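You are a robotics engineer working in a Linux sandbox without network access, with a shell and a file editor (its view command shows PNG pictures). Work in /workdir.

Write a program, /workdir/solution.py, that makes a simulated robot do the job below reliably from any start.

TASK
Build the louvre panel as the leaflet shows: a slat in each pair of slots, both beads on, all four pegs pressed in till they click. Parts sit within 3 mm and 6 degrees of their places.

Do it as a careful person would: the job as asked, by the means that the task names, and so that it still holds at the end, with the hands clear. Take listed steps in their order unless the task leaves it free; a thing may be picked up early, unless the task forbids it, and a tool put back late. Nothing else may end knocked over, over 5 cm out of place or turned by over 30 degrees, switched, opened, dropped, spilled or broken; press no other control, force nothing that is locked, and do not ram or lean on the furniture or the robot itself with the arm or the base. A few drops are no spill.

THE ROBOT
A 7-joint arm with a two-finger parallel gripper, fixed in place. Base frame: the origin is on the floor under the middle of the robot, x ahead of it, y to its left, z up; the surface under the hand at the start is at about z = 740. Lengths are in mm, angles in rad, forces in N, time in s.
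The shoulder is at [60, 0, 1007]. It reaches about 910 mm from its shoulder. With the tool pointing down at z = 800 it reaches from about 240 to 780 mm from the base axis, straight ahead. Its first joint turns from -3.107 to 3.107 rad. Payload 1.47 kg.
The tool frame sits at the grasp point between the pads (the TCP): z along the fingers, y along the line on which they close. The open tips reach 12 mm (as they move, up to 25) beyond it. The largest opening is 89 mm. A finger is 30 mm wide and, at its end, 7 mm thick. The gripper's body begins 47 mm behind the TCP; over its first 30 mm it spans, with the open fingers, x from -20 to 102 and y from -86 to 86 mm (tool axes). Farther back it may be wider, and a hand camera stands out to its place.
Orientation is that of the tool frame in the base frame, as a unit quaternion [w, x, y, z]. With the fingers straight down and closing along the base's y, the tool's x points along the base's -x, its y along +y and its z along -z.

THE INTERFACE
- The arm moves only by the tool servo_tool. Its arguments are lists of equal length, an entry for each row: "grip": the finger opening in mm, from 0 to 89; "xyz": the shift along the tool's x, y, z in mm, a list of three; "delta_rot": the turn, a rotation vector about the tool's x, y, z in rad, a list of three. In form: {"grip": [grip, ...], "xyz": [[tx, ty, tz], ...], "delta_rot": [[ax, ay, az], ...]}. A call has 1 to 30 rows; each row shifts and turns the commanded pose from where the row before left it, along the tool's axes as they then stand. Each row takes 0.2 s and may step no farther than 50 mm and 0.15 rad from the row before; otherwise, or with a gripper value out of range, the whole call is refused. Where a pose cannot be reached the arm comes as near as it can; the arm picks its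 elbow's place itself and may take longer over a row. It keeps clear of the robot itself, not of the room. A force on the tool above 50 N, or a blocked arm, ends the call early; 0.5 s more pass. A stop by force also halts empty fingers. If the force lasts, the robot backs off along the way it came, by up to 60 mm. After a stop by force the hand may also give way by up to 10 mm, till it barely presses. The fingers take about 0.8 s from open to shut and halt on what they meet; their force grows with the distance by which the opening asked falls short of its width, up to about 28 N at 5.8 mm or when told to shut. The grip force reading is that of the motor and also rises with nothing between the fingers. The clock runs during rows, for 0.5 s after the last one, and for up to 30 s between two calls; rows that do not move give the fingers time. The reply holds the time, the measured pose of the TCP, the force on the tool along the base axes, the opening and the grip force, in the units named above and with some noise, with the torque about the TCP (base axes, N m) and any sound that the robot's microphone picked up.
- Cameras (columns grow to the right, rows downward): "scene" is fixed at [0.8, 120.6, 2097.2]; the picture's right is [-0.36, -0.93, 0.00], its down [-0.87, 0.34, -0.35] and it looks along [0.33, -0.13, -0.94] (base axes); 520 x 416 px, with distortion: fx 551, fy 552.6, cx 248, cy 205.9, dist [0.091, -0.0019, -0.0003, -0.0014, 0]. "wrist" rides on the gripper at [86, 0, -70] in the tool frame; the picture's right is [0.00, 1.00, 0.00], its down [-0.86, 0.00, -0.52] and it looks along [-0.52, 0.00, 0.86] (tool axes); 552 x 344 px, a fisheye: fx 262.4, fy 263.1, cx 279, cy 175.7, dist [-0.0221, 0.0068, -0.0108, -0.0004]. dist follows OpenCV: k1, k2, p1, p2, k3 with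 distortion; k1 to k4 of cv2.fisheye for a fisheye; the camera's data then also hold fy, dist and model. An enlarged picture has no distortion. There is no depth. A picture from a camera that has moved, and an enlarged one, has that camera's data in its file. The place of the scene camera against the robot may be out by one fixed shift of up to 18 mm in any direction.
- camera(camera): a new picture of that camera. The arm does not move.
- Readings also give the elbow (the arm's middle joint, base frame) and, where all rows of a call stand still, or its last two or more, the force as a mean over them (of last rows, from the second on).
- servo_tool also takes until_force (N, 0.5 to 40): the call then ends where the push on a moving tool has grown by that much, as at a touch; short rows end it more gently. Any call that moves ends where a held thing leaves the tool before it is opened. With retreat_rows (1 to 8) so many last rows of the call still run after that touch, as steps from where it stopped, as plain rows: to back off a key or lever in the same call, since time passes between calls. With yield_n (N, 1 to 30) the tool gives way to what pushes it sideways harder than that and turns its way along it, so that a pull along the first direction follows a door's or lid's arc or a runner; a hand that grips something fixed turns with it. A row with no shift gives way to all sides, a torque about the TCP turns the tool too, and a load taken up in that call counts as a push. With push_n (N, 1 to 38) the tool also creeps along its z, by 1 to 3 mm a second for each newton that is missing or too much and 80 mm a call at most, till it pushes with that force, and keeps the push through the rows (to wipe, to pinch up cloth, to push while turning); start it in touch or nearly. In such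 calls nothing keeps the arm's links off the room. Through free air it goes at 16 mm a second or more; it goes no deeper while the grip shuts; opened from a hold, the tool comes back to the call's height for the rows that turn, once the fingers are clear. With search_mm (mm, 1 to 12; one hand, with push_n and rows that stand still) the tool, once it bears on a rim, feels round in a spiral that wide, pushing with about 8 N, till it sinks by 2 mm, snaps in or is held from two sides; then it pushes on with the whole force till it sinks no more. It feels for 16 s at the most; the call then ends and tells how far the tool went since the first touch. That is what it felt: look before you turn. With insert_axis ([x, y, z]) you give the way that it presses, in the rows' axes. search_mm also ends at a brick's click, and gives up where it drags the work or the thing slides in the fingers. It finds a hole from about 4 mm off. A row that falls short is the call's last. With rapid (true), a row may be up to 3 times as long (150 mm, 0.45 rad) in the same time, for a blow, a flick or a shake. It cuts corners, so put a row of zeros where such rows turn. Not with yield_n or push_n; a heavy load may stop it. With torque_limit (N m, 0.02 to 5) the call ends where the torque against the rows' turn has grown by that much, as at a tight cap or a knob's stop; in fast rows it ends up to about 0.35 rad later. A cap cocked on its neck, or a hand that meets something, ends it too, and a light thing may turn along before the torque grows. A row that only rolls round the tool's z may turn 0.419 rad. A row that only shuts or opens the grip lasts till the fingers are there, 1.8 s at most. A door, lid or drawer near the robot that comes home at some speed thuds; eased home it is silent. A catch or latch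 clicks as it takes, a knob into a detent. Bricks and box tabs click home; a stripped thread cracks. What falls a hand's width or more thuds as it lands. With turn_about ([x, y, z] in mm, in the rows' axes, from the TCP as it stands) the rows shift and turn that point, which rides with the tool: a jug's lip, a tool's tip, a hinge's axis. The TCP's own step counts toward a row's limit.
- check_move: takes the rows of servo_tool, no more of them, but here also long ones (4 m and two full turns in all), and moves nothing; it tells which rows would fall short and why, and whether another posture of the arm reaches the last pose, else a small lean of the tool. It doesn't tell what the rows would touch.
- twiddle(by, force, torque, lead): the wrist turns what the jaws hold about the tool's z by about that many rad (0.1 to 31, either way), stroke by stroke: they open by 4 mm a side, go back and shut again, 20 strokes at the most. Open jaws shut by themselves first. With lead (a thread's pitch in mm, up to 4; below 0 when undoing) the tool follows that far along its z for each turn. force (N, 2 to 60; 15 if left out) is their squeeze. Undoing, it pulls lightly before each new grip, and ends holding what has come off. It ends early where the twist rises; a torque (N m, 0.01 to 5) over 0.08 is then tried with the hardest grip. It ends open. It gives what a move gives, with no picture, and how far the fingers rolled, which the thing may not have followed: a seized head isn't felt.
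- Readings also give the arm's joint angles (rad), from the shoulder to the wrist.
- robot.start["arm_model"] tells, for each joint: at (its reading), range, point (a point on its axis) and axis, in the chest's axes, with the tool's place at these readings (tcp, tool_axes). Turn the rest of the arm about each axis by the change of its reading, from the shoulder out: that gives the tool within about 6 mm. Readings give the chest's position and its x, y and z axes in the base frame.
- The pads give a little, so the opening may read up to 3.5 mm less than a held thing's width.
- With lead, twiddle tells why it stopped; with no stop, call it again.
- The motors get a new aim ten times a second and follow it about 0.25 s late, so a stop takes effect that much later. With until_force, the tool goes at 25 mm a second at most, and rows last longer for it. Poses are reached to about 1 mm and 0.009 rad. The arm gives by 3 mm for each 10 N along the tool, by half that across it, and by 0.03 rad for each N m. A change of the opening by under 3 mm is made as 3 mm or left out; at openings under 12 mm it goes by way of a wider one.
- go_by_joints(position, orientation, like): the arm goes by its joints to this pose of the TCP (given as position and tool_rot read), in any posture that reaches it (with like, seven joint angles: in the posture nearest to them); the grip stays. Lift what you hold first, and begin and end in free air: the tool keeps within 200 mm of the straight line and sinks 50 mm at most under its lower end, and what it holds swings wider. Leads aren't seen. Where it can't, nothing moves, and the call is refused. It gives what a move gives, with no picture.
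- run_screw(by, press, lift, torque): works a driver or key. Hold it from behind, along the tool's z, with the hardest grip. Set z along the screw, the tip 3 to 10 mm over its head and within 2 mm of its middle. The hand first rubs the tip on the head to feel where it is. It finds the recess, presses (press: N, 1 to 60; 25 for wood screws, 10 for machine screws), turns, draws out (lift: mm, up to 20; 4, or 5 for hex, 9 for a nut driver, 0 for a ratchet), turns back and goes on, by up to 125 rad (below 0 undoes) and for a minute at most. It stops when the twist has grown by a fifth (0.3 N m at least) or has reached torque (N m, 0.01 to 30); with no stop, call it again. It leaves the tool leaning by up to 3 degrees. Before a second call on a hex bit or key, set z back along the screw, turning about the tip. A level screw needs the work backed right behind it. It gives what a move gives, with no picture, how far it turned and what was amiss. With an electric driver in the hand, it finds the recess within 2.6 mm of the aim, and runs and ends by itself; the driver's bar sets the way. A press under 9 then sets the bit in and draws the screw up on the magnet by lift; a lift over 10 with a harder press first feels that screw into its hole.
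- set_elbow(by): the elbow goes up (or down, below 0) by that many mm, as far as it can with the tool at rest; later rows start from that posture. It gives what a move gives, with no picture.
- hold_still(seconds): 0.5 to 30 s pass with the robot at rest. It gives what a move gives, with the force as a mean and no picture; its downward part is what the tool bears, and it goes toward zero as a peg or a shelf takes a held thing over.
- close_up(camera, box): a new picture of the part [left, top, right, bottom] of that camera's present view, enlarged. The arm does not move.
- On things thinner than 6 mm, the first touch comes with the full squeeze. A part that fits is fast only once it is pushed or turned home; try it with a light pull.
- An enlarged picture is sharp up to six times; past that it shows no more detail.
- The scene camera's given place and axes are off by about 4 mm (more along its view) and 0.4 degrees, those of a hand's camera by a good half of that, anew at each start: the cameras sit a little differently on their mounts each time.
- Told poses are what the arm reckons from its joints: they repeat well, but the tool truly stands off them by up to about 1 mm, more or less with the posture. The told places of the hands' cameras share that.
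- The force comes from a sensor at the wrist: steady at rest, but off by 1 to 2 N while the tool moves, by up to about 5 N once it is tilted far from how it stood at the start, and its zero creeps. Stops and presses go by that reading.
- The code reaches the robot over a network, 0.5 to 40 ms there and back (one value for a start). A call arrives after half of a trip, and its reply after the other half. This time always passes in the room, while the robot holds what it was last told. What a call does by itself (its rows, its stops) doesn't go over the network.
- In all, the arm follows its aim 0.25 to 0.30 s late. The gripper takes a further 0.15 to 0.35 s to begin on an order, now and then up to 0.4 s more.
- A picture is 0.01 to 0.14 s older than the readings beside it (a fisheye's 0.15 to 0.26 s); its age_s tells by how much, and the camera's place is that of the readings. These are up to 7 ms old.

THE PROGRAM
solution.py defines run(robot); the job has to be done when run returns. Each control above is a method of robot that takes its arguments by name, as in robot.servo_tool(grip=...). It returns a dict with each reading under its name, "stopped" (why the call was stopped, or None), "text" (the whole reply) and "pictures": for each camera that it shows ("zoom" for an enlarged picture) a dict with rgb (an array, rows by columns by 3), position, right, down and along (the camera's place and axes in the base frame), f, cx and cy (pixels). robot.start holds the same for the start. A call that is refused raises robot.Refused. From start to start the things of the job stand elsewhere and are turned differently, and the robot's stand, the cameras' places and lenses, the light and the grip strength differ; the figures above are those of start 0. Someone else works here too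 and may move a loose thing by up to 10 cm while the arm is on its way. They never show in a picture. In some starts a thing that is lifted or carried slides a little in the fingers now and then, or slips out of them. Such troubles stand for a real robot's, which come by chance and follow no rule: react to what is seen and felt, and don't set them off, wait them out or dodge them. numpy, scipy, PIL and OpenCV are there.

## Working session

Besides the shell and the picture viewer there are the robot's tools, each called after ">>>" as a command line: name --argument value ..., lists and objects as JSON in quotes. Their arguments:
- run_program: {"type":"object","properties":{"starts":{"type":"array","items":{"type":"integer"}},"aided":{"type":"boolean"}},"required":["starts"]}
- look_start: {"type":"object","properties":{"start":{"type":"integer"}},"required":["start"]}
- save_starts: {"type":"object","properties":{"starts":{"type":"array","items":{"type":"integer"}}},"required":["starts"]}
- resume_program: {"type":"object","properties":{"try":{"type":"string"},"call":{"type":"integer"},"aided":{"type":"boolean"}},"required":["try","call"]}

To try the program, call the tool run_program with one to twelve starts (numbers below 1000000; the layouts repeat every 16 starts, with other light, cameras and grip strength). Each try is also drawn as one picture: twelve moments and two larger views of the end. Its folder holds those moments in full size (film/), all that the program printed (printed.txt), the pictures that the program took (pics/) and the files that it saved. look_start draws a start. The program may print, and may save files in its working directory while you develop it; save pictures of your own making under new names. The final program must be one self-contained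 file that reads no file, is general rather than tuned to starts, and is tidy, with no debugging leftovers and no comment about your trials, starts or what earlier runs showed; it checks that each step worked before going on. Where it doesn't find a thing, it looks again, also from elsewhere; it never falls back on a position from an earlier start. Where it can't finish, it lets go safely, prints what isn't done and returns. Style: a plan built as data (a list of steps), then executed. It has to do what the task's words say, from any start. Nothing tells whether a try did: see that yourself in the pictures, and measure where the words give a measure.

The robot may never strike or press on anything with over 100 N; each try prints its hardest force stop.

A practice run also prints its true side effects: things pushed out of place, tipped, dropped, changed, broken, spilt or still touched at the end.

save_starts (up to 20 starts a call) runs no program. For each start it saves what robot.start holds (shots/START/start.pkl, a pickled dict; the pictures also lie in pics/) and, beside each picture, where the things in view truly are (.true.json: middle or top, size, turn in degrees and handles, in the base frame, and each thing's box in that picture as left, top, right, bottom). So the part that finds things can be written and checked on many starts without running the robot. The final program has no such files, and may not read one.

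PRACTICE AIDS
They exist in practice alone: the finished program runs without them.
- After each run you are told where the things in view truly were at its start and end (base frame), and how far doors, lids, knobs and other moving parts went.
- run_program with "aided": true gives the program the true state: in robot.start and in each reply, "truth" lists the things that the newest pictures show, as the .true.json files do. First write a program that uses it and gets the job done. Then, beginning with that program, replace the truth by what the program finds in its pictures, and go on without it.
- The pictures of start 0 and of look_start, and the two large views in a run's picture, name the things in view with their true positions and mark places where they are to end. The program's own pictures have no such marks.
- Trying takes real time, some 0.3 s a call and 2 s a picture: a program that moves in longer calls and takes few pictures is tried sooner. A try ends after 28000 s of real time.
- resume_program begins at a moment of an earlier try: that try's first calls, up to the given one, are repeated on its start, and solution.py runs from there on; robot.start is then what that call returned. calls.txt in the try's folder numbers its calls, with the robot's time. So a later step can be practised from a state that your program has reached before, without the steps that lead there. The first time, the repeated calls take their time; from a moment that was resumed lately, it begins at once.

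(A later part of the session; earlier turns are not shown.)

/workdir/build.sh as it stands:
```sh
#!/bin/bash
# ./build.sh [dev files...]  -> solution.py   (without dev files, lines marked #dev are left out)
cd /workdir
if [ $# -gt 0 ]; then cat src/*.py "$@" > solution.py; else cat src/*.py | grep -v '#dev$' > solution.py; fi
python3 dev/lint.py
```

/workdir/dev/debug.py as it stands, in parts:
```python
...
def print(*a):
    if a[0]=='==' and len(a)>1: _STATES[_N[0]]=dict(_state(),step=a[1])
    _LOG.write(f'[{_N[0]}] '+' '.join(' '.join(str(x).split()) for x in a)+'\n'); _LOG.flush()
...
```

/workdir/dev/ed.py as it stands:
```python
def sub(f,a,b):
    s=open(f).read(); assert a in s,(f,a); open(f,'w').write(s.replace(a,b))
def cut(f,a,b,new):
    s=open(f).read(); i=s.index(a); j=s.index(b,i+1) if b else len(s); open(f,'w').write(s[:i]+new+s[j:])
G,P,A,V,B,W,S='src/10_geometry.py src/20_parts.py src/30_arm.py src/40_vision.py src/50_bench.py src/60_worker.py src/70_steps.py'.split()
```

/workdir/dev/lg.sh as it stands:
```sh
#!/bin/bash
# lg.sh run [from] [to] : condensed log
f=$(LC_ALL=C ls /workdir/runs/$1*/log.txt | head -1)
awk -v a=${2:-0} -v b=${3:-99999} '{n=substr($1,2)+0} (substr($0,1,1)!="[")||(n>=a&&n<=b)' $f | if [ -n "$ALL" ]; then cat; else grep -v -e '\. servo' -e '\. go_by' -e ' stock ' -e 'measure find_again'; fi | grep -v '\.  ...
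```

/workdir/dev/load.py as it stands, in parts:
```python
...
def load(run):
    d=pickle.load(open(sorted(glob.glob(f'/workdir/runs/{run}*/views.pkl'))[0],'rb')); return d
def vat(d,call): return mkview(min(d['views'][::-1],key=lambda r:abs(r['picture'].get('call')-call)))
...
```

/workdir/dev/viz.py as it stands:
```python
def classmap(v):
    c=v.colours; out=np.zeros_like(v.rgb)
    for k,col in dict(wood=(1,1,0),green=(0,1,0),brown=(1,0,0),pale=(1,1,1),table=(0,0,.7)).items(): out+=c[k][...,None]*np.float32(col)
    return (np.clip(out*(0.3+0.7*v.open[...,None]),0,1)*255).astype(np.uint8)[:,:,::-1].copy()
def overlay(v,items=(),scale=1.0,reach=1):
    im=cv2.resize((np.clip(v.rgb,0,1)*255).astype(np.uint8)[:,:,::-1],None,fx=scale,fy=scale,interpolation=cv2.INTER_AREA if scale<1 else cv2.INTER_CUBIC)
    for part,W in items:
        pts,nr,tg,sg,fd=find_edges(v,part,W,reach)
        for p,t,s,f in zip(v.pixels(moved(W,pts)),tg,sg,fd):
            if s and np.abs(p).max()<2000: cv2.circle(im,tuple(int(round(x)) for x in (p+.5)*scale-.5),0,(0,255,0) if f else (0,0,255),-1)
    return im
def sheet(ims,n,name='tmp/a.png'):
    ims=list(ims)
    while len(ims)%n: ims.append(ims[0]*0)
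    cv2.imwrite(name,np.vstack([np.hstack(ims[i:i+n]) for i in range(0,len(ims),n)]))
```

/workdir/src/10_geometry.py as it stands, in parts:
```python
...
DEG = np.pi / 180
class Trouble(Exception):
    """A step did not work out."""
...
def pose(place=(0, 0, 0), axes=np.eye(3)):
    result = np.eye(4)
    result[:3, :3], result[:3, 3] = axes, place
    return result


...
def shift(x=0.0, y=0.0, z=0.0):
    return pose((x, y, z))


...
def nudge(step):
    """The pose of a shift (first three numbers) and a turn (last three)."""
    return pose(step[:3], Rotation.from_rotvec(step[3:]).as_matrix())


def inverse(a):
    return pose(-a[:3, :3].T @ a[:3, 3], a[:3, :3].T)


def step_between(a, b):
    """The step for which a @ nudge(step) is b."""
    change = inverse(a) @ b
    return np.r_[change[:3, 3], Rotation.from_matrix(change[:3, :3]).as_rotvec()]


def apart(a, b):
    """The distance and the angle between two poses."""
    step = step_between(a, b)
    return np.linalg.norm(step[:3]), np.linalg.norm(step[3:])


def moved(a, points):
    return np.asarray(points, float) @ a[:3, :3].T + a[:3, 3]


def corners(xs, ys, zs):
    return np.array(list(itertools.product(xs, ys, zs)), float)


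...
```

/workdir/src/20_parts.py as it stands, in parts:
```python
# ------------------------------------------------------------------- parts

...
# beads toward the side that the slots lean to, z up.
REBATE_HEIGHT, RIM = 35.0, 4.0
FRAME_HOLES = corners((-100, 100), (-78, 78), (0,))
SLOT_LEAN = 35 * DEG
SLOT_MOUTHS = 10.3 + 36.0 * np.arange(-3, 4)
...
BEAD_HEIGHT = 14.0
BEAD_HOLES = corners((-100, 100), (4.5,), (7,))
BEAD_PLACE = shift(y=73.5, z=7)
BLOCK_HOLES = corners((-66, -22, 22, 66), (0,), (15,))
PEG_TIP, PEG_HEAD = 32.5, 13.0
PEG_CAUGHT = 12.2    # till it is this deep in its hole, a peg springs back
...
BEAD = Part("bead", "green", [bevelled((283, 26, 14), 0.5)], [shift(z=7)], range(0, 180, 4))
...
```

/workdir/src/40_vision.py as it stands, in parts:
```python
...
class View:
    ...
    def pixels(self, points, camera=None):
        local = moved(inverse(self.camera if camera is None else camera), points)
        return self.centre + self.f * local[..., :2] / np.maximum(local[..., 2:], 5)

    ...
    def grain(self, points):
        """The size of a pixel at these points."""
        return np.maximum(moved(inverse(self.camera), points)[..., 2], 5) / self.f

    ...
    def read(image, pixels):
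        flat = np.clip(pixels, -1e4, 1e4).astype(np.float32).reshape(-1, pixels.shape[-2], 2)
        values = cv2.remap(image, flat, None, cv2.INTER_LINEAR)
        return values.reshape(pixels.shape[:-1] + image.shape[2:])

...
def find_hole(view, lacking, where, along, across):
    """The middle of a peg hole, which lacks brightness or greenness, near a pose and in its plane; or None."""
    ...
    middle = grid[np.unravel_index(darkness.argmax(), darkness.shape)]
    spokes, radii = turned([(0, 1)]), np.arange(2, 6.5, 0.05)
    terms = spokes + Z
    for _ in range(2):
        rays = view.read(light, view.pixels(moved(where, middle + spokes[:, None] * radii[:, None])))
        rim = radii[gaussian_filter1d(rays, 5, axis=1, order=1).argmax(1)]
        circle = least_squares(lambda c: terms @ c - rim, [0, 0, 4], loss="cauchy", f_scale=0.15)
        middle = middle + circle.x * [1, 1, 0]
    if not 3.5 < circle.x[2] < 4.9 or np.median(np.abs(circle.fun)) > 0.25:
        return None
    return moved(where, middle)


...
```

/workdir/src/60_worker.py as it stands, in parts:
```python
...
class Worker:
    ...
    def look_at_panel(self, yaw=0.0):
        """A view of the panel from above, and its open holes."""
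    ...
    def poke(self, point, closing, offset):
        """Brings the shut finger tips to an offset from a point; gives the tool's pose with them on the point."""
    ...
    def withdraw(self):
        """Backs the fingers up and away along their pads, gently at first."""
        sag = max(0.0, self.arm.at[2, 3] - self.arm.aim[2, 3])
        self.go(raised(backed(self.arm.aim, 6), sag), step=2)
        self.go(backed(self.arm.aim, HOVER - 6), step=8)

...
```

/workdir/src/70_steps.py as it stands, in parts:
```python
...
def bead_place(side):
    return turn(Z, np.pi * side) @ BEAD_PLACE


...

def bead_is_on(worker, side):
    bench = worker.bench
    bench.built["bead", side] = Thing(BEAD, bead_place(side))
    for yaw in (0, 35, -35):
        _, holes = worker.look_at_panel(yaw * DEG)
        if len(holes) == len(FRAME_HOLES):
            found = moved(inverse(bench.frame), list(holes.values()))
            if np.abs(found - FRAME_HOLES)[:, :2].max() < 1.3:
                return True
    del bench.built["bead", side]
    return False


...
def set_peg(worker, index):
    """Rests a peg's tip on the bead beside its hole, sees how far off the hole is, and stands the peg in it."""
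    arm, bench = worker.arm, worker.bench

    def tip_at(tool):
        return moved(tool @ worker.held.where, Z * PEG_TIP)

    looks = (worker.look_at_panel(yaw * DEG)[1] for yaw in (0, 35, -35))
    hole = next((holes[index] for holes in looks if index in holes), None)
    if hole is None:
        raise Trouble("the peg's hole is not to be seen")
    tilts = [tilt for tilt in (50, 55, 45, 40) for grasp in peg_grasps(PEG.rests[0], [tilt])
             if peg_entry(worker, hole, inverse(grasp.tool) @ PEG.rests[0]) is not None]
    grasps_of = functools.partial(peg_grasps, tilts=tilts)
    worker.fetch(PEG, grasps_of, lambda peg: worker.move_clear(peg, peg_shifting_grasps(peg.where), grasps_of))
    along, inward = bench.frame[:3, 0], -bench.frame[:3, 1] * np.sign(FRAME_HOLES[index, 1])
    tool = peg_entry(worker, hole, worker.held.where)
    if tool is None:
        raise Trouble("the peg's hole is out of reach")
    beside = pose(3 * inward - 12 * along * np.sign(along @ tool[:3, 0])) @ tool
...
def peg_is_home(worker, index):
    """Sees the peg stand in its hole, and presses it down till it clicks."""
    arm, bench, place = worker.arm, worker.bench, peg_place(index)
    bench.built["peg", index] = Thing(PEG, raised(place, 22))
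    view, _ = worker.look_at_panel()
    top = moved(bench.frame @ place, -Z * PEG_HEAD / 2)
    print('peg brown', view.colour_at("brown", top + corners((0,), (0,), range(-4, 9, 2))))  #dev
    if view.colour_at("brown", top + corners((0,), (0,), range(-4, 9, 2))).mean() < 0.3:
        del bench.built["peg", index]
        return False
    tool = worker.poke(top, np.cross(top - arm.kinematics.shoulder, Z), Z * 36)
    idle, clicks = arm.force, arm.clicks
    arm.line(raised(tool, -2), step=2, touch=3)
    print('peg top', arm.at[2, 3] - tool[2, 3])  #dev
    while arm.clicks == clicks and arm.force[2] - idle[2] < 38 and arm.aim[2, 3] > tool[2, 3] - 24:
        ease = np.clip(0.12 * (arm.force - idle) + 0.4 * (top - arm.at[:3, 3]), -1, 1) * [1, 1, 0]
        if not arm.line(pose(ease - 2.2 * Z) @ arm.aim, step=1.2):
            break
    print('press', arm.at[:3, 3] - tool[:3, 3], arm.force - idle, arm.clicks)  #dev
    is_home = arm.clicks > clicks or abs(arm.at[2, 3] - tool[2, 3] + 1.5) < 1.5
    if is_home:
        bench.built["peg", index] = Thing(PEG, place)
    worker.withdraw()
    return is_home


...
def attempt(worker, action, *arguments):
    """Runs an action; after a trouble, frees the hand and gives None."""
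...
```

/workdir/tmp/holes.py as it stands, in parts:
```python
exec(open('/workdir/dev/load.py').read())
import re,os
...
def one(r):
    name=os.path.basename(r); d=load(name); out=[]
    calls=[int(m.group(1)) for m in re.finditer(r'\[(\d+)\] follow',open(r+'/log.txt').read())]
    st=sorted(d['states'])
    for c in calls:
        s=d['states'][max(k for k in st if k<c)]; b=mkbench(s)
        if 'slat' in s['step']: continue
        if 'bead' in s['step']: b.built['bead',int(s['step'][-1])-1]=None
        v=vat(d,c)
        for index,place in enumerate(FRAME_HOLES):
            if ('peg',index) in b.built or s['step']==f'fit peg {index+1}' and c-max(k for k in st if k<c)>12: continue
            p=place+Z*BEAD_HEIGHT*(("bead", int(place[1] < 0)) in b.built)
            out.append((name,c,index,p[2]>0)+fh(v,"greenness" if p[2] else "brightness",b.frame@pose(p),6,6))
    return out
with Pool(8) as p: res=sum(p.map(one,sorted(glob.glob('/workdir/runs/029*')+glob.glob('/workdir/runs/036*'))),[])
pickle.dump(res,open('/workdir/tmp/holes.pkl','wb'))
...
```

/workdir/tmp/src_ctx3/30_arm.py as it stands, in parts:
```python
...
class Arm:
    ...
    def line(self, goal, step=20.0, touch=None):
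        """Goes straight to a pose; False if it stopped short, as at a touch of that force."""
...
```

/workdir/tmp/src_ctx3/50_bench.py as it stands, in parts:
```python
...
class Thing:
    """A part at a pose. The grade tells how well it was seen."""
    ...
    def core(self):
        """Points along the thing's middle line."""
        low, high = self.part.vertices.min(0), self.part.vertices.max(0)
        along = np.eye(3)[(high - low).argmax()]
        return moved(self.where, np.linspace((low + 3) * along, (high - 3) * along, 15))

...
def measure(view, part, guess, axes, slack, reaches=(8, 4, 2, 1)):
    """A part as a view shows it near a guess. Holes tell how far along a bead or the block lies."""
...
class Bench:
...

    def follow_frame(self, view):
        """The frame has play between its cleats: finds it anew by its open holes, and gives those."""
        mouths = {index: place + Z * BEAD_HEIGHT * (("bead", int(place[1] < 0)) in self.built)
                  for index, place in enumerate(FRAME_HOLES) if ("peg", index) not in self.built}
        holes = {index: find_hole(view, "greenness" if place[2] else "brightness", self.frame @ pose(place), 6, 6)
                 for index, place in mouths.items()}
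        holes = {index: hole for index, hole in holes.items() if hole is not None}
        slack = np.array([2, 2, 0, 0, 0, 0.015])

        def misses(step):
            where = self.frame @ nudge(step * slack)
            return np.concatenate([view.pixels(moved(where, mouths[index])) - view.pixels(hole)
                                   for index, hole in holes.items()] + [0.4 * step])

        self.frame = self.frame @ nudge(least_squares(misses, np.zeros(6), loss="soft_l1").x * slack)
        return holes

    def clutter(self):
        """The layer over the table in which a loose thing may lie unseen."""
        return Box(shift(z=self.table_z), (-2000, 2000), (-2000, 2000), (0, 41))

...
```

```bash
cd /workdir && cat > tmp/t.py <<'E'
exec(open('/workdir/dev/load.py').read())
import os,re
for r in sorted(glob.glob('/workdir/runs/029*')+glob.glob('/workdir/runs/036*')):
    d=load(os.path.basename(r)); fs=[s['frame'] for k,s in sorted(d['states'].items()) if s['frame'] is not None]
    if not fs: continue
    a=np.array([step_between(fs[0],f)[[0,1,5]]*[1,1,1/DEG] for f in fs])
    res=[]; on=False
    for l in open(r+'/log.txt'):
        if '== fit bead' in l: on=True
        if on and ' follow ' in l:
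            h=eval(l[l.index('[(') if '[(' in l else -3:]); 
            if len(h)>2: res.append(max(abs(x) for _,p in h for x in p))
    print(os.path.basename(r),a.min(0),a.max(0),res[:8])
E
python3 tmp/t.py; grep -h "press" runs/029*/log.txt runs/036*/log.txt | awk '{print}' | sed 's/\[ /[/g' | sort -t'[' -k4 | awk '{gsub(/[\[\]]/," "); print $8, $0}' | sort -n | tail -8
```

```text
029_start32 [-1.1  -1.88 -0.24] [0.05 0.97 0.18] [0.3, 0.6, 0.5, 0.5, 0.6]
029_start33 [-0.64 -0.24 -0.52] [1.06 0.98 0.  ] [0.3, 0.7, 0.8, 0.8, 0.5]
029_start34 [-1.08 -0.97 -0.32] [0.78 0.14 0.11] [0.2, 0.7, 0.6, 0.6, 0.6]
029_start35 [-1.15  0.   -0.5 ] [0.17 1.13 0.  ] [0.7, 1.3, 1.2, 1.4, 1.1]
029_start36 [-0.94 -0.41 -0.33] [0.26 1.29 0.  ] [0.5, 0.8, 0.6, 0.6, 0.7]
029_start38 [-1.17 -1.21 -0.17] [0.3  1.13 0.19] [0.2, 0.5, 0.6, 0.8, 0.9]
029_start39 [-0.86 -0.21 -0.75] [0.71 0.76 0.  ] [0.2, 0.7, 0.5, 0.5, 0.6]
029_start40 [-1.13 -0.19 -0.05] [0.   0.48 0.05] []
029_start41 [-1.08 -0.46 -0.31] [0. 0. 0.] []
029_start42 [-1.46 -1.07 -0.28] [0.15 0.65 0.14] [0.2, 0.5, 0.5, 0.7, 0.8]
029_start46 [-1.17  0.   -0.3 ] [0.45 1.21 0.09] [0.6, 0.8, 0.8, 0.8, 0.8]
036_start1036 [-1.31  0.   -0.27] [1.02 1.3  0.  ] [0.2, 0.8, 0.6, 0.6, 0.8]
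036_start1038 [-1.15 -1.03 -0.48] [0.77 0.46 0.02] [0.3, 0.3, 0.5, 0.6, 0.2, 0.4]
036_start1043 [ -0.7  -11.54  -0.53] [1.89 0.89 0.46] [0.4, 4.7, 8.8]
036_start1047 [-1.5  -0.48 -0.59] [1.04 1.29 0.01] [0.3, 0.3, 0.3, 0.5, 6.7]
036_start1055 [-0.95 -0.27 -0.13] [1.42 1.32 0.23] [0.4, 1.0, 0.8, 0.7, 0.6]
036_start1056 [-1.01 -0.38 -0.54] [0.15 1.13 0.  ] [0.5, 0.7, 0.7, 0.7, 0.9]
036_start1063 [-1.26 -0.09 -0.91] [0.29 1.12 0.  ] [0.3, 0.7, 0.8, 0.6, 0.6]
036_start1076 [-0.93 -0.69 -0.42] [0.66 1.19 0.04] [0.4, 0.9, 0.6, 0.8, 0.7]
036_start37 [-0.85 -0.25 -0.17] [1.52 1.2  0.08] [0.4, 0.9, 0.7, 0.7, 0.6]
036_start41 [-1.41 -1.03 -0.01] [0.38 1.28 0.32] [0.5, 1.0, 0.9, 0.8, 0.9]
11.5  392  press  0.19 0.02 -1.33   0.4 1.2 11.5  1
11.5  620  press  0.76 -0.77 -1.43   -1. -1.6 11.5  4
11.7  520  press  0.07 -0.46 -2.09   -0.7 -0.6 11.7  3
12.1  563  press  -0.46 0.62 -1.48   -0.9 2.3 12.1  3
12.3  527  press  -0.25 0.23 -1.44   -2.4 1.6 12.3  3
13.1  523  press  0.23 -0.38 -1.12   4.5 -0.9 13.1  3
16.3  607  press  -1.47 2.2 -1.38   0.5 5.1 16.3  3
41.  575  press  1.92 2.52 7.59   -1.9 10.5 41.   2
```

```bash
cd /workdir && for r in 029_start35 036_start1055 036_start41 036_start37 029_start46; do echo $r; awk '/== fit bead 1/{on=1} on&&/follow/' runs/$r/log.txt | head -4; done; grep -l "^\[575\] press" runs/029*/log.txt runs/036*/log.txt;  grep -l "^\[607\] press" runs/029*/log.txt runs/036*/log.txt
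```

```text
029_start35
[472] follow [0.13 0.04] -0.17 [(0, [-0.0, 0.0]), (2, [0.0, -0.0])]
[475] follow [ 0.39 -0.16] -0.03 [(0, [0.1, 0.0]), (2, [-0.1, 0.0])]
[478] follow [-0.5 0.26] 0.10 [(0, [-0.3, -0.0]), (2, [0.2, -0.0])]
[539] follow [1.08 0.17] 0.05 [(0, [-0.4, -0.2]), (1, [-0.1, -0.1]), (2, [-0.0, -0.7]), (3, [0.3, 0.5])]
036_start1055
[309] follow [1.94 0.32] -0.24 [(0, [-0.1, -0.3]), (1, [0.1, 0.1]), (2, [0.0, -0.4]), (3, [-0.0, 0.2])]
[327] follow [-0. 0.37] 0.02 [(1, [-0.1, -0.0]), (3, [0.1, -0.0])]
[330] follow [0.04 0.02] -0.00 [(3, [0.0, 0.0])]
[333] follow [ 0.05 -0.23] 0.06 [(1, [0.0, -0.0])]
036_start41
[280] follow [1.49 2.26] 0.07 [(0, [0.0, -0.3]), (1, [-0.0, 0.2]), (2, [0.2, -0.5]), (3, [-0.1, 0.1])]
[308] follow [-0.59 -1.97] 0.02 [(0, [0.2, -0.5]), (1, [-0.1, 0.5]), (2, [0.3, -1.0]), (3, [-0.2, 0.1])]
[311] follow [-0.09 0.03] 0.02 [(0, [0.2, -0.5]), (1, [-0.1, 0.5]), (2, [0.3, -0.9]), (3, [-0.2, 0.1])]
[344] follow [0.2 0.34] -0.10 [(1, [-0.1, 0.1]), (2, [0.6, -0.8]), (3, [-0.1, 0.1])]
036_start37
[307] follow [1.61 0.2 ] -0.26 [(0, [-0.3, -0.4]), (1, [0.2, -0.0]), (2, [-0.2, -0.2]), (3, [0.1, 0.3])]
[336] follow [ 0.16 -1.37] 0.11 [(0, [-0.2, -0.8]), (1, [0.1, 0.2]), (2, [0.1, -0.9]), (3, [-0.0, 0.3])]
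[339] follow [0.22 0.09] 0.02 [(0, [-0.1, -0.6]), (1, [0.2, 0.2]), (2, [0.0, -0.7]), (3, [-0.1, 0.3])]
[413] follow [ 0.09 -0.12] -0.00 [(1, [0.0, 0.0]), (2, [0.1, -0.7]), (3, [-0.1, 0.2])]
029_start46
[281] follow [1.34 0.17] -0.31 [(0, [-0.3, -0.6]), (1, [0.1, 0.0]), (2, [-0.2, -0.3]), (3, [0.2, 0.3])]
[309] follow [-0.34 -0.96] -0.03 [(0, [-0.1, -0.7]), (1, [-0.0, 0.2]), (2, [0.1, -0.8]), (3, [0.0, 0.3])]
[312] follow [-0.18 -0.29] 0.02 [(0, [-0.0, -0.8]), (1, [0.0, 0.2]), (2, [-0.0, -0.8]), (3, [0.0, 0.3])]
[365] follow [-0.06 0.28] -0.06 [(1, [-0.1, 0.0]), (2, [0.1, -0.8]), (3, [-0.0, 0.2])]
runs/036_start1038/log.txt
runs/036_start1036/log.txt
```

```bash
cd /workdir && ALL=1 N=90 W=150 ./dev/lg.sh 036_start1038 535 600
```

```text
[536] measure find_again peg grade 0.66 [ 1.86 -0.23 0. ] [ 0. 0. -0.39] true-fit [-1.4 -0.2 -0.7] tilt 81
[537] . servo t 797.9 [504.5, -514.0, 768.1] F [0.3, -0.1, 0.6] w 14.5   
[538] . servo t 800.3 [504.4, -514.1, 818.8] F [0.1, 0.1, 0.4] w 14.5   
[539] . go_by t 804.0 [483.1, -136.8, 872.3] F [0.6, -0.3, 0.5] w 14.5   
[540] . servo t 805.0 [483.0, -136.9, 852.5] F [0.6, -0.2, 0.9] w 14.5   
[541] . servo t 806.3 [487.8, -125.2, 842.2] F [0.4, -0.2, 0.6] w 14.5   
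[542] . servo t 809.9 [488.0, -125.6, 832.9] F [0.5, -0.2, 1.3] w 14.5 touch stopped in row 15: TOUCHED 
[544] measure sight_hole peg grade 0.96 [0. 0.4 0.24] [0. 0. 0.] true-fit [ 0.8 0.5 -13.1] tilt 0
[544] way 0.9615384615384616 [ 470.88 -119.85 789.55] [ 466.12 -130.83 789.31] [ 466.62 -130.95 789.55] [ 467.07 -131.31 789.55]
[545] . servo t 812.2 [487.9, -125.4, 842.0] F [0.5, 0.0, 0.8] w 14.5   
[546] . servo t 813.8 [484.8, -137.8, 842.1] F [0.6, -0.1, 0.7] w 14.5   
[547] . servo t 814.8 [484.8, -137.7, 835.7] F [0.8, -0.2, 0.7] w 14.5   
[547] stray [ 0.63 -0.35 2.91]
[548] . servo t 815.5 [484.7, -137.5, 834.3] F [0.5, -0.1, 0.7] w 14.5   
[549] . servo t 817.7 [484.6, -137.6, 831.1] F [0.5, -0.2, 0.8] w 14.5 touch stopped in row 6: TOUCHED 
[549] peg first [ 0.43 -0.25 -1.69] [ 0.5 -0.2 0.8]
[550] . servo t 819.8 [484.6, -137.1, 822.7] F [-0.8, 0.8, 6.6] w 14.5 touch  
[550] peg in 13 [ 0.26 0.27 -10.02] [-0.8 0.8 6.6]
[551] . servo t 821.6 [484.5, -137.1, 822.9] F [0.5, -0.2, 0.8] w 40.3   
[552] . servo t 823.2 [484.7, -137.5, 829.9] F [0.6, -0.3, 0.4] w 40.3   
[553] . servo t 825.0 [484.1, -137.7, 873.5] F [0.5, -0.1, 0.6] w 40.3   
[554] . servo t 826.3 [484.0, -137.7, 873.4] F [0.5, -0.1, 0.7] w 88.8   
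[555] . go_by t 828.0 [509.7, -34.8, 938.7] F [0.5, -0.4, 0.5] w 88.8   
[557] follow [0.1 0.22] 0.05 [(3, [0.0, 0.0])]
[557] peg brown [0.02 0.29 0.37 1. 1. 1. 1. ]
[558] . servo t 830.9 [509.9, -35.1, 938.5] F [0.3, -0.4, 0.5] w 0.0   
[559] . go_by t 832.8 [467.3, -129.6, 863.5] F [0.3, -0.2, 0.7] w 0.0   
[560] . servo t 835.8 [467.8, -129.9, 843.6] F [0.3, -0.4, 1.4] w 0.0 touch stopped in row 12: TOUCHED 
[560] peg top 16.6915724110396
[561] . servo t 836.7 [467.3, -130.2, 843.5] F [0.5, 0.1, 4.3] w 0.0   
[562] . servo t 837.7 [467.5, -130.5, 843.3] F [0.2, 0.6, 7.5] w 0.0   
[563] . servo t 838.7 [468.5, -130.8, 843.0] F [0.5, 0.5, 10.8] w 0.0   
[564] . servo t 839.6 [468.7, -130.9, 842.6] F [0.7, 1.2, 13.7] w 0.0   
[565] . servo t 840.6 [469.3, -130.8, 842.1] F [0.5, 1.0, 16.2] w 0.0   
[566] . servo t 841.6 [467.1, -128.8, 838.5] F [-0.1, 3.8, 14.3] w 0.0   
[567] . servo t 842.5 [468.0, -128.9, 837.8] F [-0.3, 5.8, 17.9] w 0.0   
[568] . servo t 843.5 [468.3, -128.8, 837.4] F [-0.3, 6.7, 19.7] w 0.0   
[569] . servo t 844.5 [468.6, -128.5, 836.3] F [0.7, 6.1, 21.8] w 0.0   
[570] . servo t 845.4 [468.6, -128.5, 836.2] F [0.6, 6.7, 24.6] w 0.0   
[571] . servo t 846.4 [468.9, -128.6, 836.0] F [-0.2, 8.1, 29.7] w 0.0   
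[572] . servo t 847.4 [468.7, -128.7, 835.7] F [0.1, 9.0, 31.2] w 0.0   
[573] . servo t 848.3 [468.7, -128.7, 835.5] F [-1.5, 9.6, 35.2] w 0.0   
[574] . servo t 849.5 [468.9, -128.5, 835.0] F [-1.3, 9.0, 38.0] w 0.0   
[575] . servo t 850.7 [468.8, -128.5, 834.5] F [-1.6, 10.3, 41.7] w 0.0   
[575] press [1.92 2.52 7.59] [-1.9 10.5 41. ] 2
[576] . servo t 855.0 [457.9, -131.9, 840.2] F [0.3, -0.3, 0.6] w 0.0   
[577] . servo t 856.8 [457.8, -131.8, 883.9] F [0.2, -0.3, 0.6] w 0.0   
[577] Trouble check failed
[577] == fit peg 3
[578] . servo t 858.5 [458.1, -131.7, 884.8] F [0.2, -0.4, 0.7] w 88.8   
[579] . go_by t 861.4 [471.2, -102.5, 946.0] F [0.3, -0.4, 0.5] w 88.8   
[582] . go_by t 865.4 [495.1, -140.1, 946.3] F [0.2, -0.6, 0.8] w 88.8   
[585] . go_by t 869.4 [454.3, -156.6, 945.7] F [0.1, -0.4, 0.8] w 88.8   
[587] stock 581 0.2s []
[587] stock 584 0.3s []
[587] stock 587 0.2s []
[588] . go_by t 874.0 [510.2, -35.3, 937.7] F [0.1, -0.7, 0.6] w 88.8   
[590] follow [-0.17 -0.21] -0.02 [(3, [-0.0, -0.0])]
[591] . go_by t 876.9 [514.2, -63.6, 938.3] F [0.1, -0.6, 0.8] w 88.8   
[593] follow [0.13 0.14] 0.01 [(3, [0.0, 0.0])]
[594] . go_by t 880.8 [521.8, -9.4, 938.1] F [0.3, -0.4, 0.8] w 88.8   
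[596] follow [0. 0.] 0.00 []
[596] Trouble: the peg's hole is not to be seen
[597] . go_by t 883.6 [509.4, -35.1, 938.6] F [0.5, -0.5, 0.8] w 88.8   
[599] follow [0.21 0.16] -0.00 [(3, [0.0, 0.0])]
[599] peg brown [1. 1. 1. 1. 1. 1. 1.]
[600] . servo t 886.9 [509.8, -35.1, 938.0] F [0.3, -0.5, 0.7] w 0.0   
```

```bash
cd /workdir && ALL=1 N=22 W=150 ./dev/lg.sh 036_start1038 601 620; ALL=1 N=24 W=150 ./dev/lg.sh 036_start1036 586 608; cat > tmp/t.py <<'E'
exec(open('/workdir/dev/load.py').read())
d=load('036_start1038')
for c in (557,581,599):
    print(c,[(x['centre'],x['tilt']) for x in vat(d,c).truth if 'peg' in x['name']])
E
python3 tmp/t.py; grep -n -e "^559" -e "^575" -e "^601" runs/036_start1038/calls.txt | cut -c1-300
```

```text
[601] . go_by t 888.7 [466.8, -131.0, 862.9] F [0.4, -0.3, 0.8] w 0.0   
[602] . servo t 892.5 [467.1, -130.4, 835.3] F [0.4, -0.2, 1.8] w 0.0 touch stopped in row 16: TOUCHED 
[602] peg top 8.391572411039533
[603] . servo t 893.5 [467.3, -130.6, 835.3] F [0.7, 0.4, 4.6] w 0.0   
[604] . servo t 894.4 [467.6, -131.0, 835.2] F [-0.7, 0.6, 8.4] w 0.0   
[605] . servo t 895.4 [468.3, -131.1, 835.3] F [-0.6, 0.6, 11.2] w 0.0   
[606] . servo t 896.3 [468.6, -131.2, 834.8] F [-1.2, 0.6, 15.8] w 0.0   
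[607] . servo t 897.3 [468.1, -131.4, 834.0] F [-1.2, 1.1, 17.2] w 0.0   
[608] . servo t 898.3 [466.6, -130.7, 827.4] F [0.7, 0.9, 10.0] w 0.0   
[609] . servo t 899.2 [466.7, -130.8, 826.4] F [0.6, 1.4, 11.1] w 0.0   {'heard': 'snap'}
[609] press [-0.23 0.38 -0.51] [ 0.2 1.7 10.3] 3
[610] . servo t 901.4 [463.9, -130.9, 833.0] F [0.5, -0.4, 0.9] w 0.0   
[611] . servo t 903.9 [464.1, -131.1, 876.3] F [0.5, -0.4, 0.9] w 0.0   
[611] == fit peg 4
[612] . servo t 905.7 [464.1, -131.1, 876.3] F [0.6, -0.2, 0.8] w 88.8   
[613] . go_by t 907.4 [509.3, -36.6, 937.1] F [0.4, -0.4, 0.8] w 88.8   
[615] follow [-0.25 -0.27] -0.02 [(3, [-0.0, -0.0])]
[616] . go_by t 910.3 [388.2, -506.2, 933.3] F [-0.2, -0.1, 1.1] w 88.8   
[618] stock 618 0.5s ['block [ 501 -422 755] 0.92', 'peg [ 402 -520 747] 0.77']
[619] . servo t 914.1 [390.2, -504.2, 934.4] F [0.2, -0.1, 0.7] w 43.7   
[620] . go_by t 917.3 [384.3, -526.5, 838.9] F [0.7, -0.3, 0.7] w 43.7   
[586] . servo t 859.3 [387.3, -37.4, 821.5] F [0.2, 0.2, 0.0] w 40.5   
[587] . servo t 860.7 [387.0, -37.3, 827.5] F [0.2, 0.2, -0.1] w 40.5   
[588] . servo t 862.4 [386.9, -37.9, 872.0] F [0.3, 0.1, 0.1] w 40.5   
[589] . servo t 864.0 [387.0, -37.8, 872.0] F [0.2, 0.1, 0.1] w 88.7   
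[590] . go_by t 865.4 [405.4, 60.8, 938.3] F [0.3, 0.2, -0.1] w 88.7   
[592] follow [0.02 0.15] 0.04 [(3, [0.0, 0.0])]
[592] peg brown [0. 0. 0.02 0.24 0.71 1. 1. ]
[593] . servo t 868.2 [405.2, 60.8, 938.2] F [0.2, -0.1, -0.1] w 0.0   
[594] . go_by t 869.5 [370.3, -39.2, 862.1] F [0.1, 0.1, 0.1] w 0.0   
[595] . servo t 872.5 [371.0, -38.6, 843.9] F [0.0, 0.0, 0.7] w 0.0 touch stopped in row 12: TOUCHED 
[595] peg top 17.01571855777854
[596] . servo t 873.4 [370.9, -38.5, 843.3] F [0.1, 0.2, 3.9] w 0.0   
[597] . servo t 874.3 [371.4, -38.6, 842.5] F [-0.4, 0.6, 7.5] w 0.0   
[598] . servo t 875.3 [371.6, -38.8, 842.4] F [-1.1, 0.6, 10.3] w 0.0   
[599] . servo t 876.2 [371.7, -38.0, 841.7] F [-0.3, 0.7, 12.0] w 0.0   
[600] . servo t 877.2 [372.0, -38.2, 841.3] F [-0.8, 2.2, 15.4] w 0.0   
[601] . servo t 878.1 [372.4, -38.6, 841.1] F [-1.4, 1.3, 19.5] w 0.0   
[602] . servo t 879.3 [369.5, -37.3, 835.0] F [-0.2, 4.3, 12.1] w 0.0   
[603] . servo t 880.2 [370.1, -37.4, 834.9] F [-2.2, 2.9, 18.7] w 0.0   
[604] . servo t 881.1 [370.9, -37.5, 834.6] F [-3.4, 3.3, 22.7] w 0.0   
[605] . servo t 882.1 [371.5, -37.6, 834.6] F [-2.9, 3.7, 26.1] w 0.0   
[606] . servo t 883.0 [371.6, -37.6, 834.3] F [-2.7, 3.9, 29.7] w 0.0   
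[607] . servo t 884.0 [368.9, -36.2, 825.5] F [0.6, 5.2, 16.4] w 0.0   {'heard': 'snap'}
[607] press [-1.47 2.2 -1.38] [ 0.5 5.1 16.3] 3
557 [([647.0, 48.0, 782.0], 0), ([403.0, -520.0, 746.0], 81), ([467.0, -134.0, 800.0], 9), ([492.0, 68.0, 782.0], 0)]
581 [([647.0, 48.0, 782.0], 0), ([403.0, -520.0, 746.0], 81), ([466.0, -131.0, 791.0], 1), ([492.0, 68.0, 782.0], 0)]
599 [([647.0, 48.0, 782.0], 0), ([403.0, -520.0, 746.0], 81), ([466.0, -131.0, 791.0], 1), ([492.0, 68.0, 782.0], 0)]
559:559 832.8 s go_by_joints
575:575 850.7 s servo_tool
601:601 888.7 s go_by_joints
```

```bash
cd /workdir && cp -r src tmp/src_ctx4 && cat > tmp/e.py <<'E'
exec(open('dev/ed.py').read())
sub(V,"""    if not 3.5 < circle.x[2] < 4.9 or np.median(np.abs(circle.fun)) > 0.25:
""","""    blur = view.grain(where[:3, 3])
    if not 3.5 - 0.7 * blur < circle.x[2] < 4.9 or np.median(np.abs(circle.fun)) > 0.25 + 0.15 * blur:
""")
sub(P,"""BEAD_PLACE = shift(y=73.5, z=7)
""","""BEAD_PLACE = shift(y=73.5, z=7)
PANEL_HOLES = corners((-100, 100), (-78.5, 78.5), (BEAD_HEIGHT,))  # with the beads against the rim
""")
cut(B,"    def follow_frame","    def clutter",'''    def mouths(self):
        """The places of the holes that lack a peg, in the frame's axes."""
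        return {index: PANEL_HOLES[index] if ("bead", int(place[1] < 0)) in self.built else place
                for index, place in enumerate(FRAME_HOLES) if ("peg", index) not in self.built}

    def follow_frame(self, view):
        """The frame has play between its cleats: finds it anew by its open holes, and gives those."""
        mouths, slack = self.mouths(), np.array([2, 2, 0, 0, 0, 0.015])
        holes = {index: find_hole(view, "greenness" if place[2] else "brightness", self.frame @ pose(place), 6, 6)
                 for index, place in mouths.items()}
        holes = {index: hole for index, hole in holes.items() if hole is not None}

        def misses(step):
            where = self.frame @ nudge(step * slack)
            return np.concatenate([view.pixels(moved(where, mouths[index])) - view.pixels(hole)
                                   for index, hole in holes.items()] + [0.4 * step])

        frame = self.frame @ nudge(least_squares(misses, np.zeros(6), loss="soft_l1").x * slack)
        if apart(frame, self.fixed[0].where)[0] < FRAME_PLAY:
            self.frame = frame
        return holes

''')
sub(P,"""REBATE_HEIGHT, RIM = 35.0, 4.0
""","""REBATE_HEIGHT, RIM = 35.0, 4.0
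FRAME_PLAY = 3.5     # the most that the frame can shift between its cleats
""")
cut(S,"def bead_is_on","# ------------------------------------------------------------------","""def push_bead(worker, view, side):
    \"\"\"Pushes a bead that lies in its rebate, but off the rim, back against the rim.\"\"\"
    arm, seat = worker.arm, worker.bench.frame @ bead_place(side)
    bead = measure(view, BEAD, seat @ shift(y=-5), seat[:3, :3], (1, 15, 0, 0, 0, 0.04), (16, 8, 4, 2, 1))
    outward, offsets = seat[:3, 1], moved(inverse(seat), bead.core())[:, 1]
    if bead.sure and offsets.min() < 0:
        tool = worker.poke(bead.place - 25 * outward - Z, outward, Z * 30)
        if arm.line(tool, step=3, touch=4):
            arm.line(pose((8 - offsets.mean()) * outward) @ tool, step=1, touch=6)
            print('bead pushed', offsets.mean(), (arm.at - tool)[:3, 3] @ outward, arm.force)  #dev
            arm.line(pose(-4 * outward) @ arm.aim, step=1)
        worker.withdraw()


def aligned_holes(worker, wanted):
    \"\"\"The open holes, once the wanted ones show and none is out of place. Beads that have shifted are pushed back.\"\"\"
    bench = worker.bench
    for yaw in (0, 0, 12, -12):
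        view, holes = worker.look_at_panel(yaw * DEG)
        errors = [moved(inverse(bench.frame), hole) - bench.mouths()[index] for index, hole in holes.items()]
        if all(index in holes for index in wanted) and np.abs(errors).max() < 1.1:
            return holes
        for side in range(2):
            if ("bead", side) in bench.built:
                push_bead(worker, view, side)
    raise Trouble("the holes of the beads are not seen over those of the frame")


def bead_is_on(worker, side):
    worker.bench.built["bead", side] = Thing(BEAD, bead_place(side))
    if attempt(worker, aligned_holes, range(len(FRAME_HOLES))):
        return True
    del worker.bench.built["bead", side]
    return False


""")
sub(S,"""    looks = (worker.look_at_panel(yaw * DEG)[1] for yaw in (0, 35, -35))
    hole = next((holes[index] for holes in looks if index in holes), None)
    if hole is None:
        raise Trouble("the peg's hole is not to be seen")
""","""    if ("peg", index) in bench.built:
        return None
    hole = aligned_holes(worker, [index])[index]
""")
sub(S,"0.12 * (arm.force - idle) + 0.4 * (top","0.15 * (arm.force - idle) + 0.2 * (top")
E
python3 tmp/e.py; cat dev/mkresume.py; cat dev/faults.py
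```

```text
# mkresume.py run call [last step name] -> dev/resume.py
import sys,pickle,glob,base64,zlib
d=pickle.load(open(sorted(glob.glob(f'/workdir/runs/{sys.argv[1]}*/views.pkl'))[0],'rb'))
st=d['states'][int(sys.argv[2])]; last=sys.argv[3] if len(sys.argv)>3 else None
open('/workdir/dev/resume.py','w').write(f'''
import base64,zlib
_ST=pickle.loads(zlib.decompress(base64.b64decode({base64.b64encode(zlib.compress(pickle.dumps(st)))!r})))
_N[0]={sys.argv[2]}
_names=[s.name for s in PLAN]; PLAN=PLAN[_names.index(_ST['step']):{"_names.index(%r)+1"%last if last else ""}]
def _wi2(s,robot):
    _wi(s,robot); b=s.bench
    def t(x): r=Thing(globals()[x[0]],x[1],x[2]); r.sure=x[3]; return r
    s.eye.mount,s.eye.correction,s.eye.balance,s.eye.count=_ST['eye']; s.arm.aim=_ST['aim'] if _ST['aim'] is not None else s.arm.at; s.arm.opening=_ST['opening']
    b.table_z,b.frame,b.leaflet=_ST['table_z'],_ST['frame'],_ST['leaflet']
    b.loose=[t(x) for x in _ST['loose']]; b.fixed=[t(x) for x in _ST['fixed']]; b.built={{k:t(x) for k,x in _ST['built'].items()}}
    b.is_table=np.unpackbits(_ST['is_table'])[:len(b.grid)].astype(bool)
Worker.__init__=_wi2
''')
print(st['step'])

_FAULTS={'slat':(1,3),'bead':(1,),'peg':()}; _CNT=collections.Counter(); _swing=Arm.swing; _RNG=[]
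def _sw(arm,goal,joints):
    w=_W[0]
    if w.held and any(f.name in('bring',) for f in traceback.extract_stack()):
        name=w.held.part.name; _CNT[name]+=1
        if not _RNG: _RNG.append(np.random.default_rng(int(abs(w.bench.frame[1,3])*1000)))
        if _CNT[name] in _FAULTS[name]:
            f=_RNG[0].uniform(0.02,1); to=arm.kinematics.forward(arm.joints+f*(joints-arm.joints))[0]
            arm.line(to,step=25); arm.grip(50); print('DROP',name,moved(inverse(w.bench.frame),(to@w.held.where)[:3,3])); arm.grip(0)
    return _swing(arm,goal,joints)
Arm.swing=_sw
PLAN=PLAN[:4]+PLAN[8:10]
```

```bash
cd /workdir && python3 dev/mkresume.py 036_start1043 315 && echo "PLAN[0]=PLAN[0]._replace(do=lambda *a:None)" >> dev/resume.py && ./build.sh dev/debug.py dev/resume.py
```

```text
fit bead 2
```

>>> resume_program --try "036_start1043" --call 315 --aided true

```text
start 1043: the program ran to its end; ended at 833 s after 248 calls; force stops 0; side effects: none; picture: runs/043_start1043/film.png
truly, at the start (base frame, mm): louvre slat middle [512.0, 406.0, 763.0], turned -95.0 degrees; louvre slat middle [510.0, 374.0, 763.0], turned -95.0 degrees; louvre slat middle [507.0, 342.0, 763.0], turned -95.0 degrees; louvre slat middle [504.0, 310.0, 763.0], turned -95.0 degrees; louvre slat middle [501.0, 278.0, 763.0], turned -95.0 degrees; louvre slat middle [499.0, 246.0, 763.0], turned -95.0 degrees; louvre slat middle [496.0, 215.0, 763.0], turned -95.0 degrees; louvre bead middle [557.0, -532.0, 747.0], turned 8.0 degrees; louvre bead middle [403.0, -340.0, 747.0], turned -4.0 degrees; bead peg middle [271.0, -276.0, 746.0], turned -179.0 degrees; bead peg middle [334.0, -221.0, 746.0], turned -93.0 degrees; bead peg middle [404.0, -285.0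, 746.0], turned -59.0 degrees; bead peg middle [296.0, -456.0, 746.0], turned -158.0 degrees; louvre frame middle [476.0, -24.0, 759.0], turned -95.0 degrees
truly, at the end (base frame, mm): louvre slat middle [470.0, -95.0, 759.0], turned -95.0 degrees; louvre slat middle [467.0, -131.0, 759.0], turned -95.0 degrees; louvre slat middle [473.0, -59.0, 759.0], turned -95.0 degrees; louvre slat middle [476.0, -23.0, 759.0], turned -95.0 degrees; louvre slat middle [479.0, 13.0, 759.0], turned -95.0 degrees; louvre slat middle [483.0, 49.0, 759.0], turned -95.0 degrees; louvre slat middle [486.0, 85.0, 759.0], turned -95.0 degrees; louvre bead middle [403.0, -17.0, 782.0], turned 85.0 degrees; louvre bead middle [550.0, -29.0, 782.0], turned -95.0 degrees; bead peg middle [563.0, 69.0, 782.0], turned 89.0 degrees; bead peg middle [389.0, -116.0, 782.0], turned -30.0 degrees; bead peg middle [408.0, 84.0, 783.0], turned 164.0 degrees; bead peg middle [545.0, -130.0, 782.0], turned 60.0 degrees; louvre frame middle [476.0, -23.0, 759.0], turned -95.0 degrees; leaflet middle [828.0, 55.0, 873.0], turned -76.0 degrees
```

```bash
cd /workdir && grep -e follow -e pushed -e push_bead -e "peg in" -e press -e "peg top" -e Trouble -e "==" -e "built" runs/043*/log.txt | cut -c1-170; ./build.sh dev/debug.py
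```

```text
[316] == fit bead 2
[319] follow [0.69 0.75] -0.14 [(0, [-0.0, -0.5]), (2, [0.0, -0.5])]
[319] measure push_bead bead grade 0.74 [-0.61 -4.69 0. ] [0. 0. 0.5] true-fit [-0.5 0.4 0.6] tilt 0
[323] bead pushed -9.694343437312515 10.52841119636926 [ 0.4 -0.5 0.3]
[326] measure push_bead bead grade 0.99 [0.03 5.67 0. ] [0. 0. 0.11] true-fit [-0.4 -0.8 0.6] tilt 0
[330] follow [-0.4 0.73] 0.14 [(0, [0.2, -0.4]), (1, [0.0, 0.7]), (2, [0.2, -0.3]), (3, [-0.3, 0.3])]
[330] == fit peg 1
[333] follow [-0.04 0.13] 0.03 [(0, [0.1, -0.6]), (1, [-0.0, 0.8]), (2, [0.5, -0.5]), (3, [-0.3, 0.3])]
[380] peg in 15 [ 0.89 0.07 -13.73] [ 0.1 -0.8 3.2]
[388] follow [-0.23 -0.2 ] -0.11 [(1, [-0.1, 0.6]), (2, [0.4, -0.5]), (3, [-0.1, 0.4])]
[391] peg top 12.445579554096298
[399] press [ 0.1 -0.3 0.75] [ 0.2 -0.5 10.3] 1
[401] == fit peg 2
[405] follow [0.07 0.27] -0.01 [(1, [-0.1, 0.6]), (2, [0.3, -0.4]), (3, [-0.1, 0.3])]
[432] peg in 15 [ -0.32 0.39 -13.32] [ 0. -0.9 3.2]
[440] follow [ 0.04 -0.52] 0.26 [(2, [0.0, -0.4]), (3, [-0.0, 0.5])]
[443] peg top 12.54557955409632
[452] press [-0.71 -0.9 -0.55] [-2. -0.9 11.2] 2
[454] == fit peg 3
[458] follow [-0.22 0.03] -0.05 [(2, [-0.0, -0.2]), (3, [0.0, 0.4])]
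[483] peg in 15 [ 0.61 0.19 -13.76] [0.4 0. 3.4]
[491] follow [-0.09 -0.12] -0.01 [(3, [-0.0, 0.5])]
[494] peg top 12.54557955409632
[502] press [-0.54 0.62 -0.05] [-0.7 0.7 9.8] 3
[504] == fit peg 4
[508] follow [0.21 0.13] -0.01 [(3, [0.0, 0.5])]
[534] peg in 15 [ -0.3 -0.29 -13.39] [-0.7 -0.3 3.4]
[542] follow [0. 0.] 0.00 []
[545] peg top 12.645579554096344
[554] press [-0.85 0.04 -0.35] [-1.2 -0.5 9.8] 4
[560] follow [0. 0.] 0.00 []
[560] The panel is built.
```

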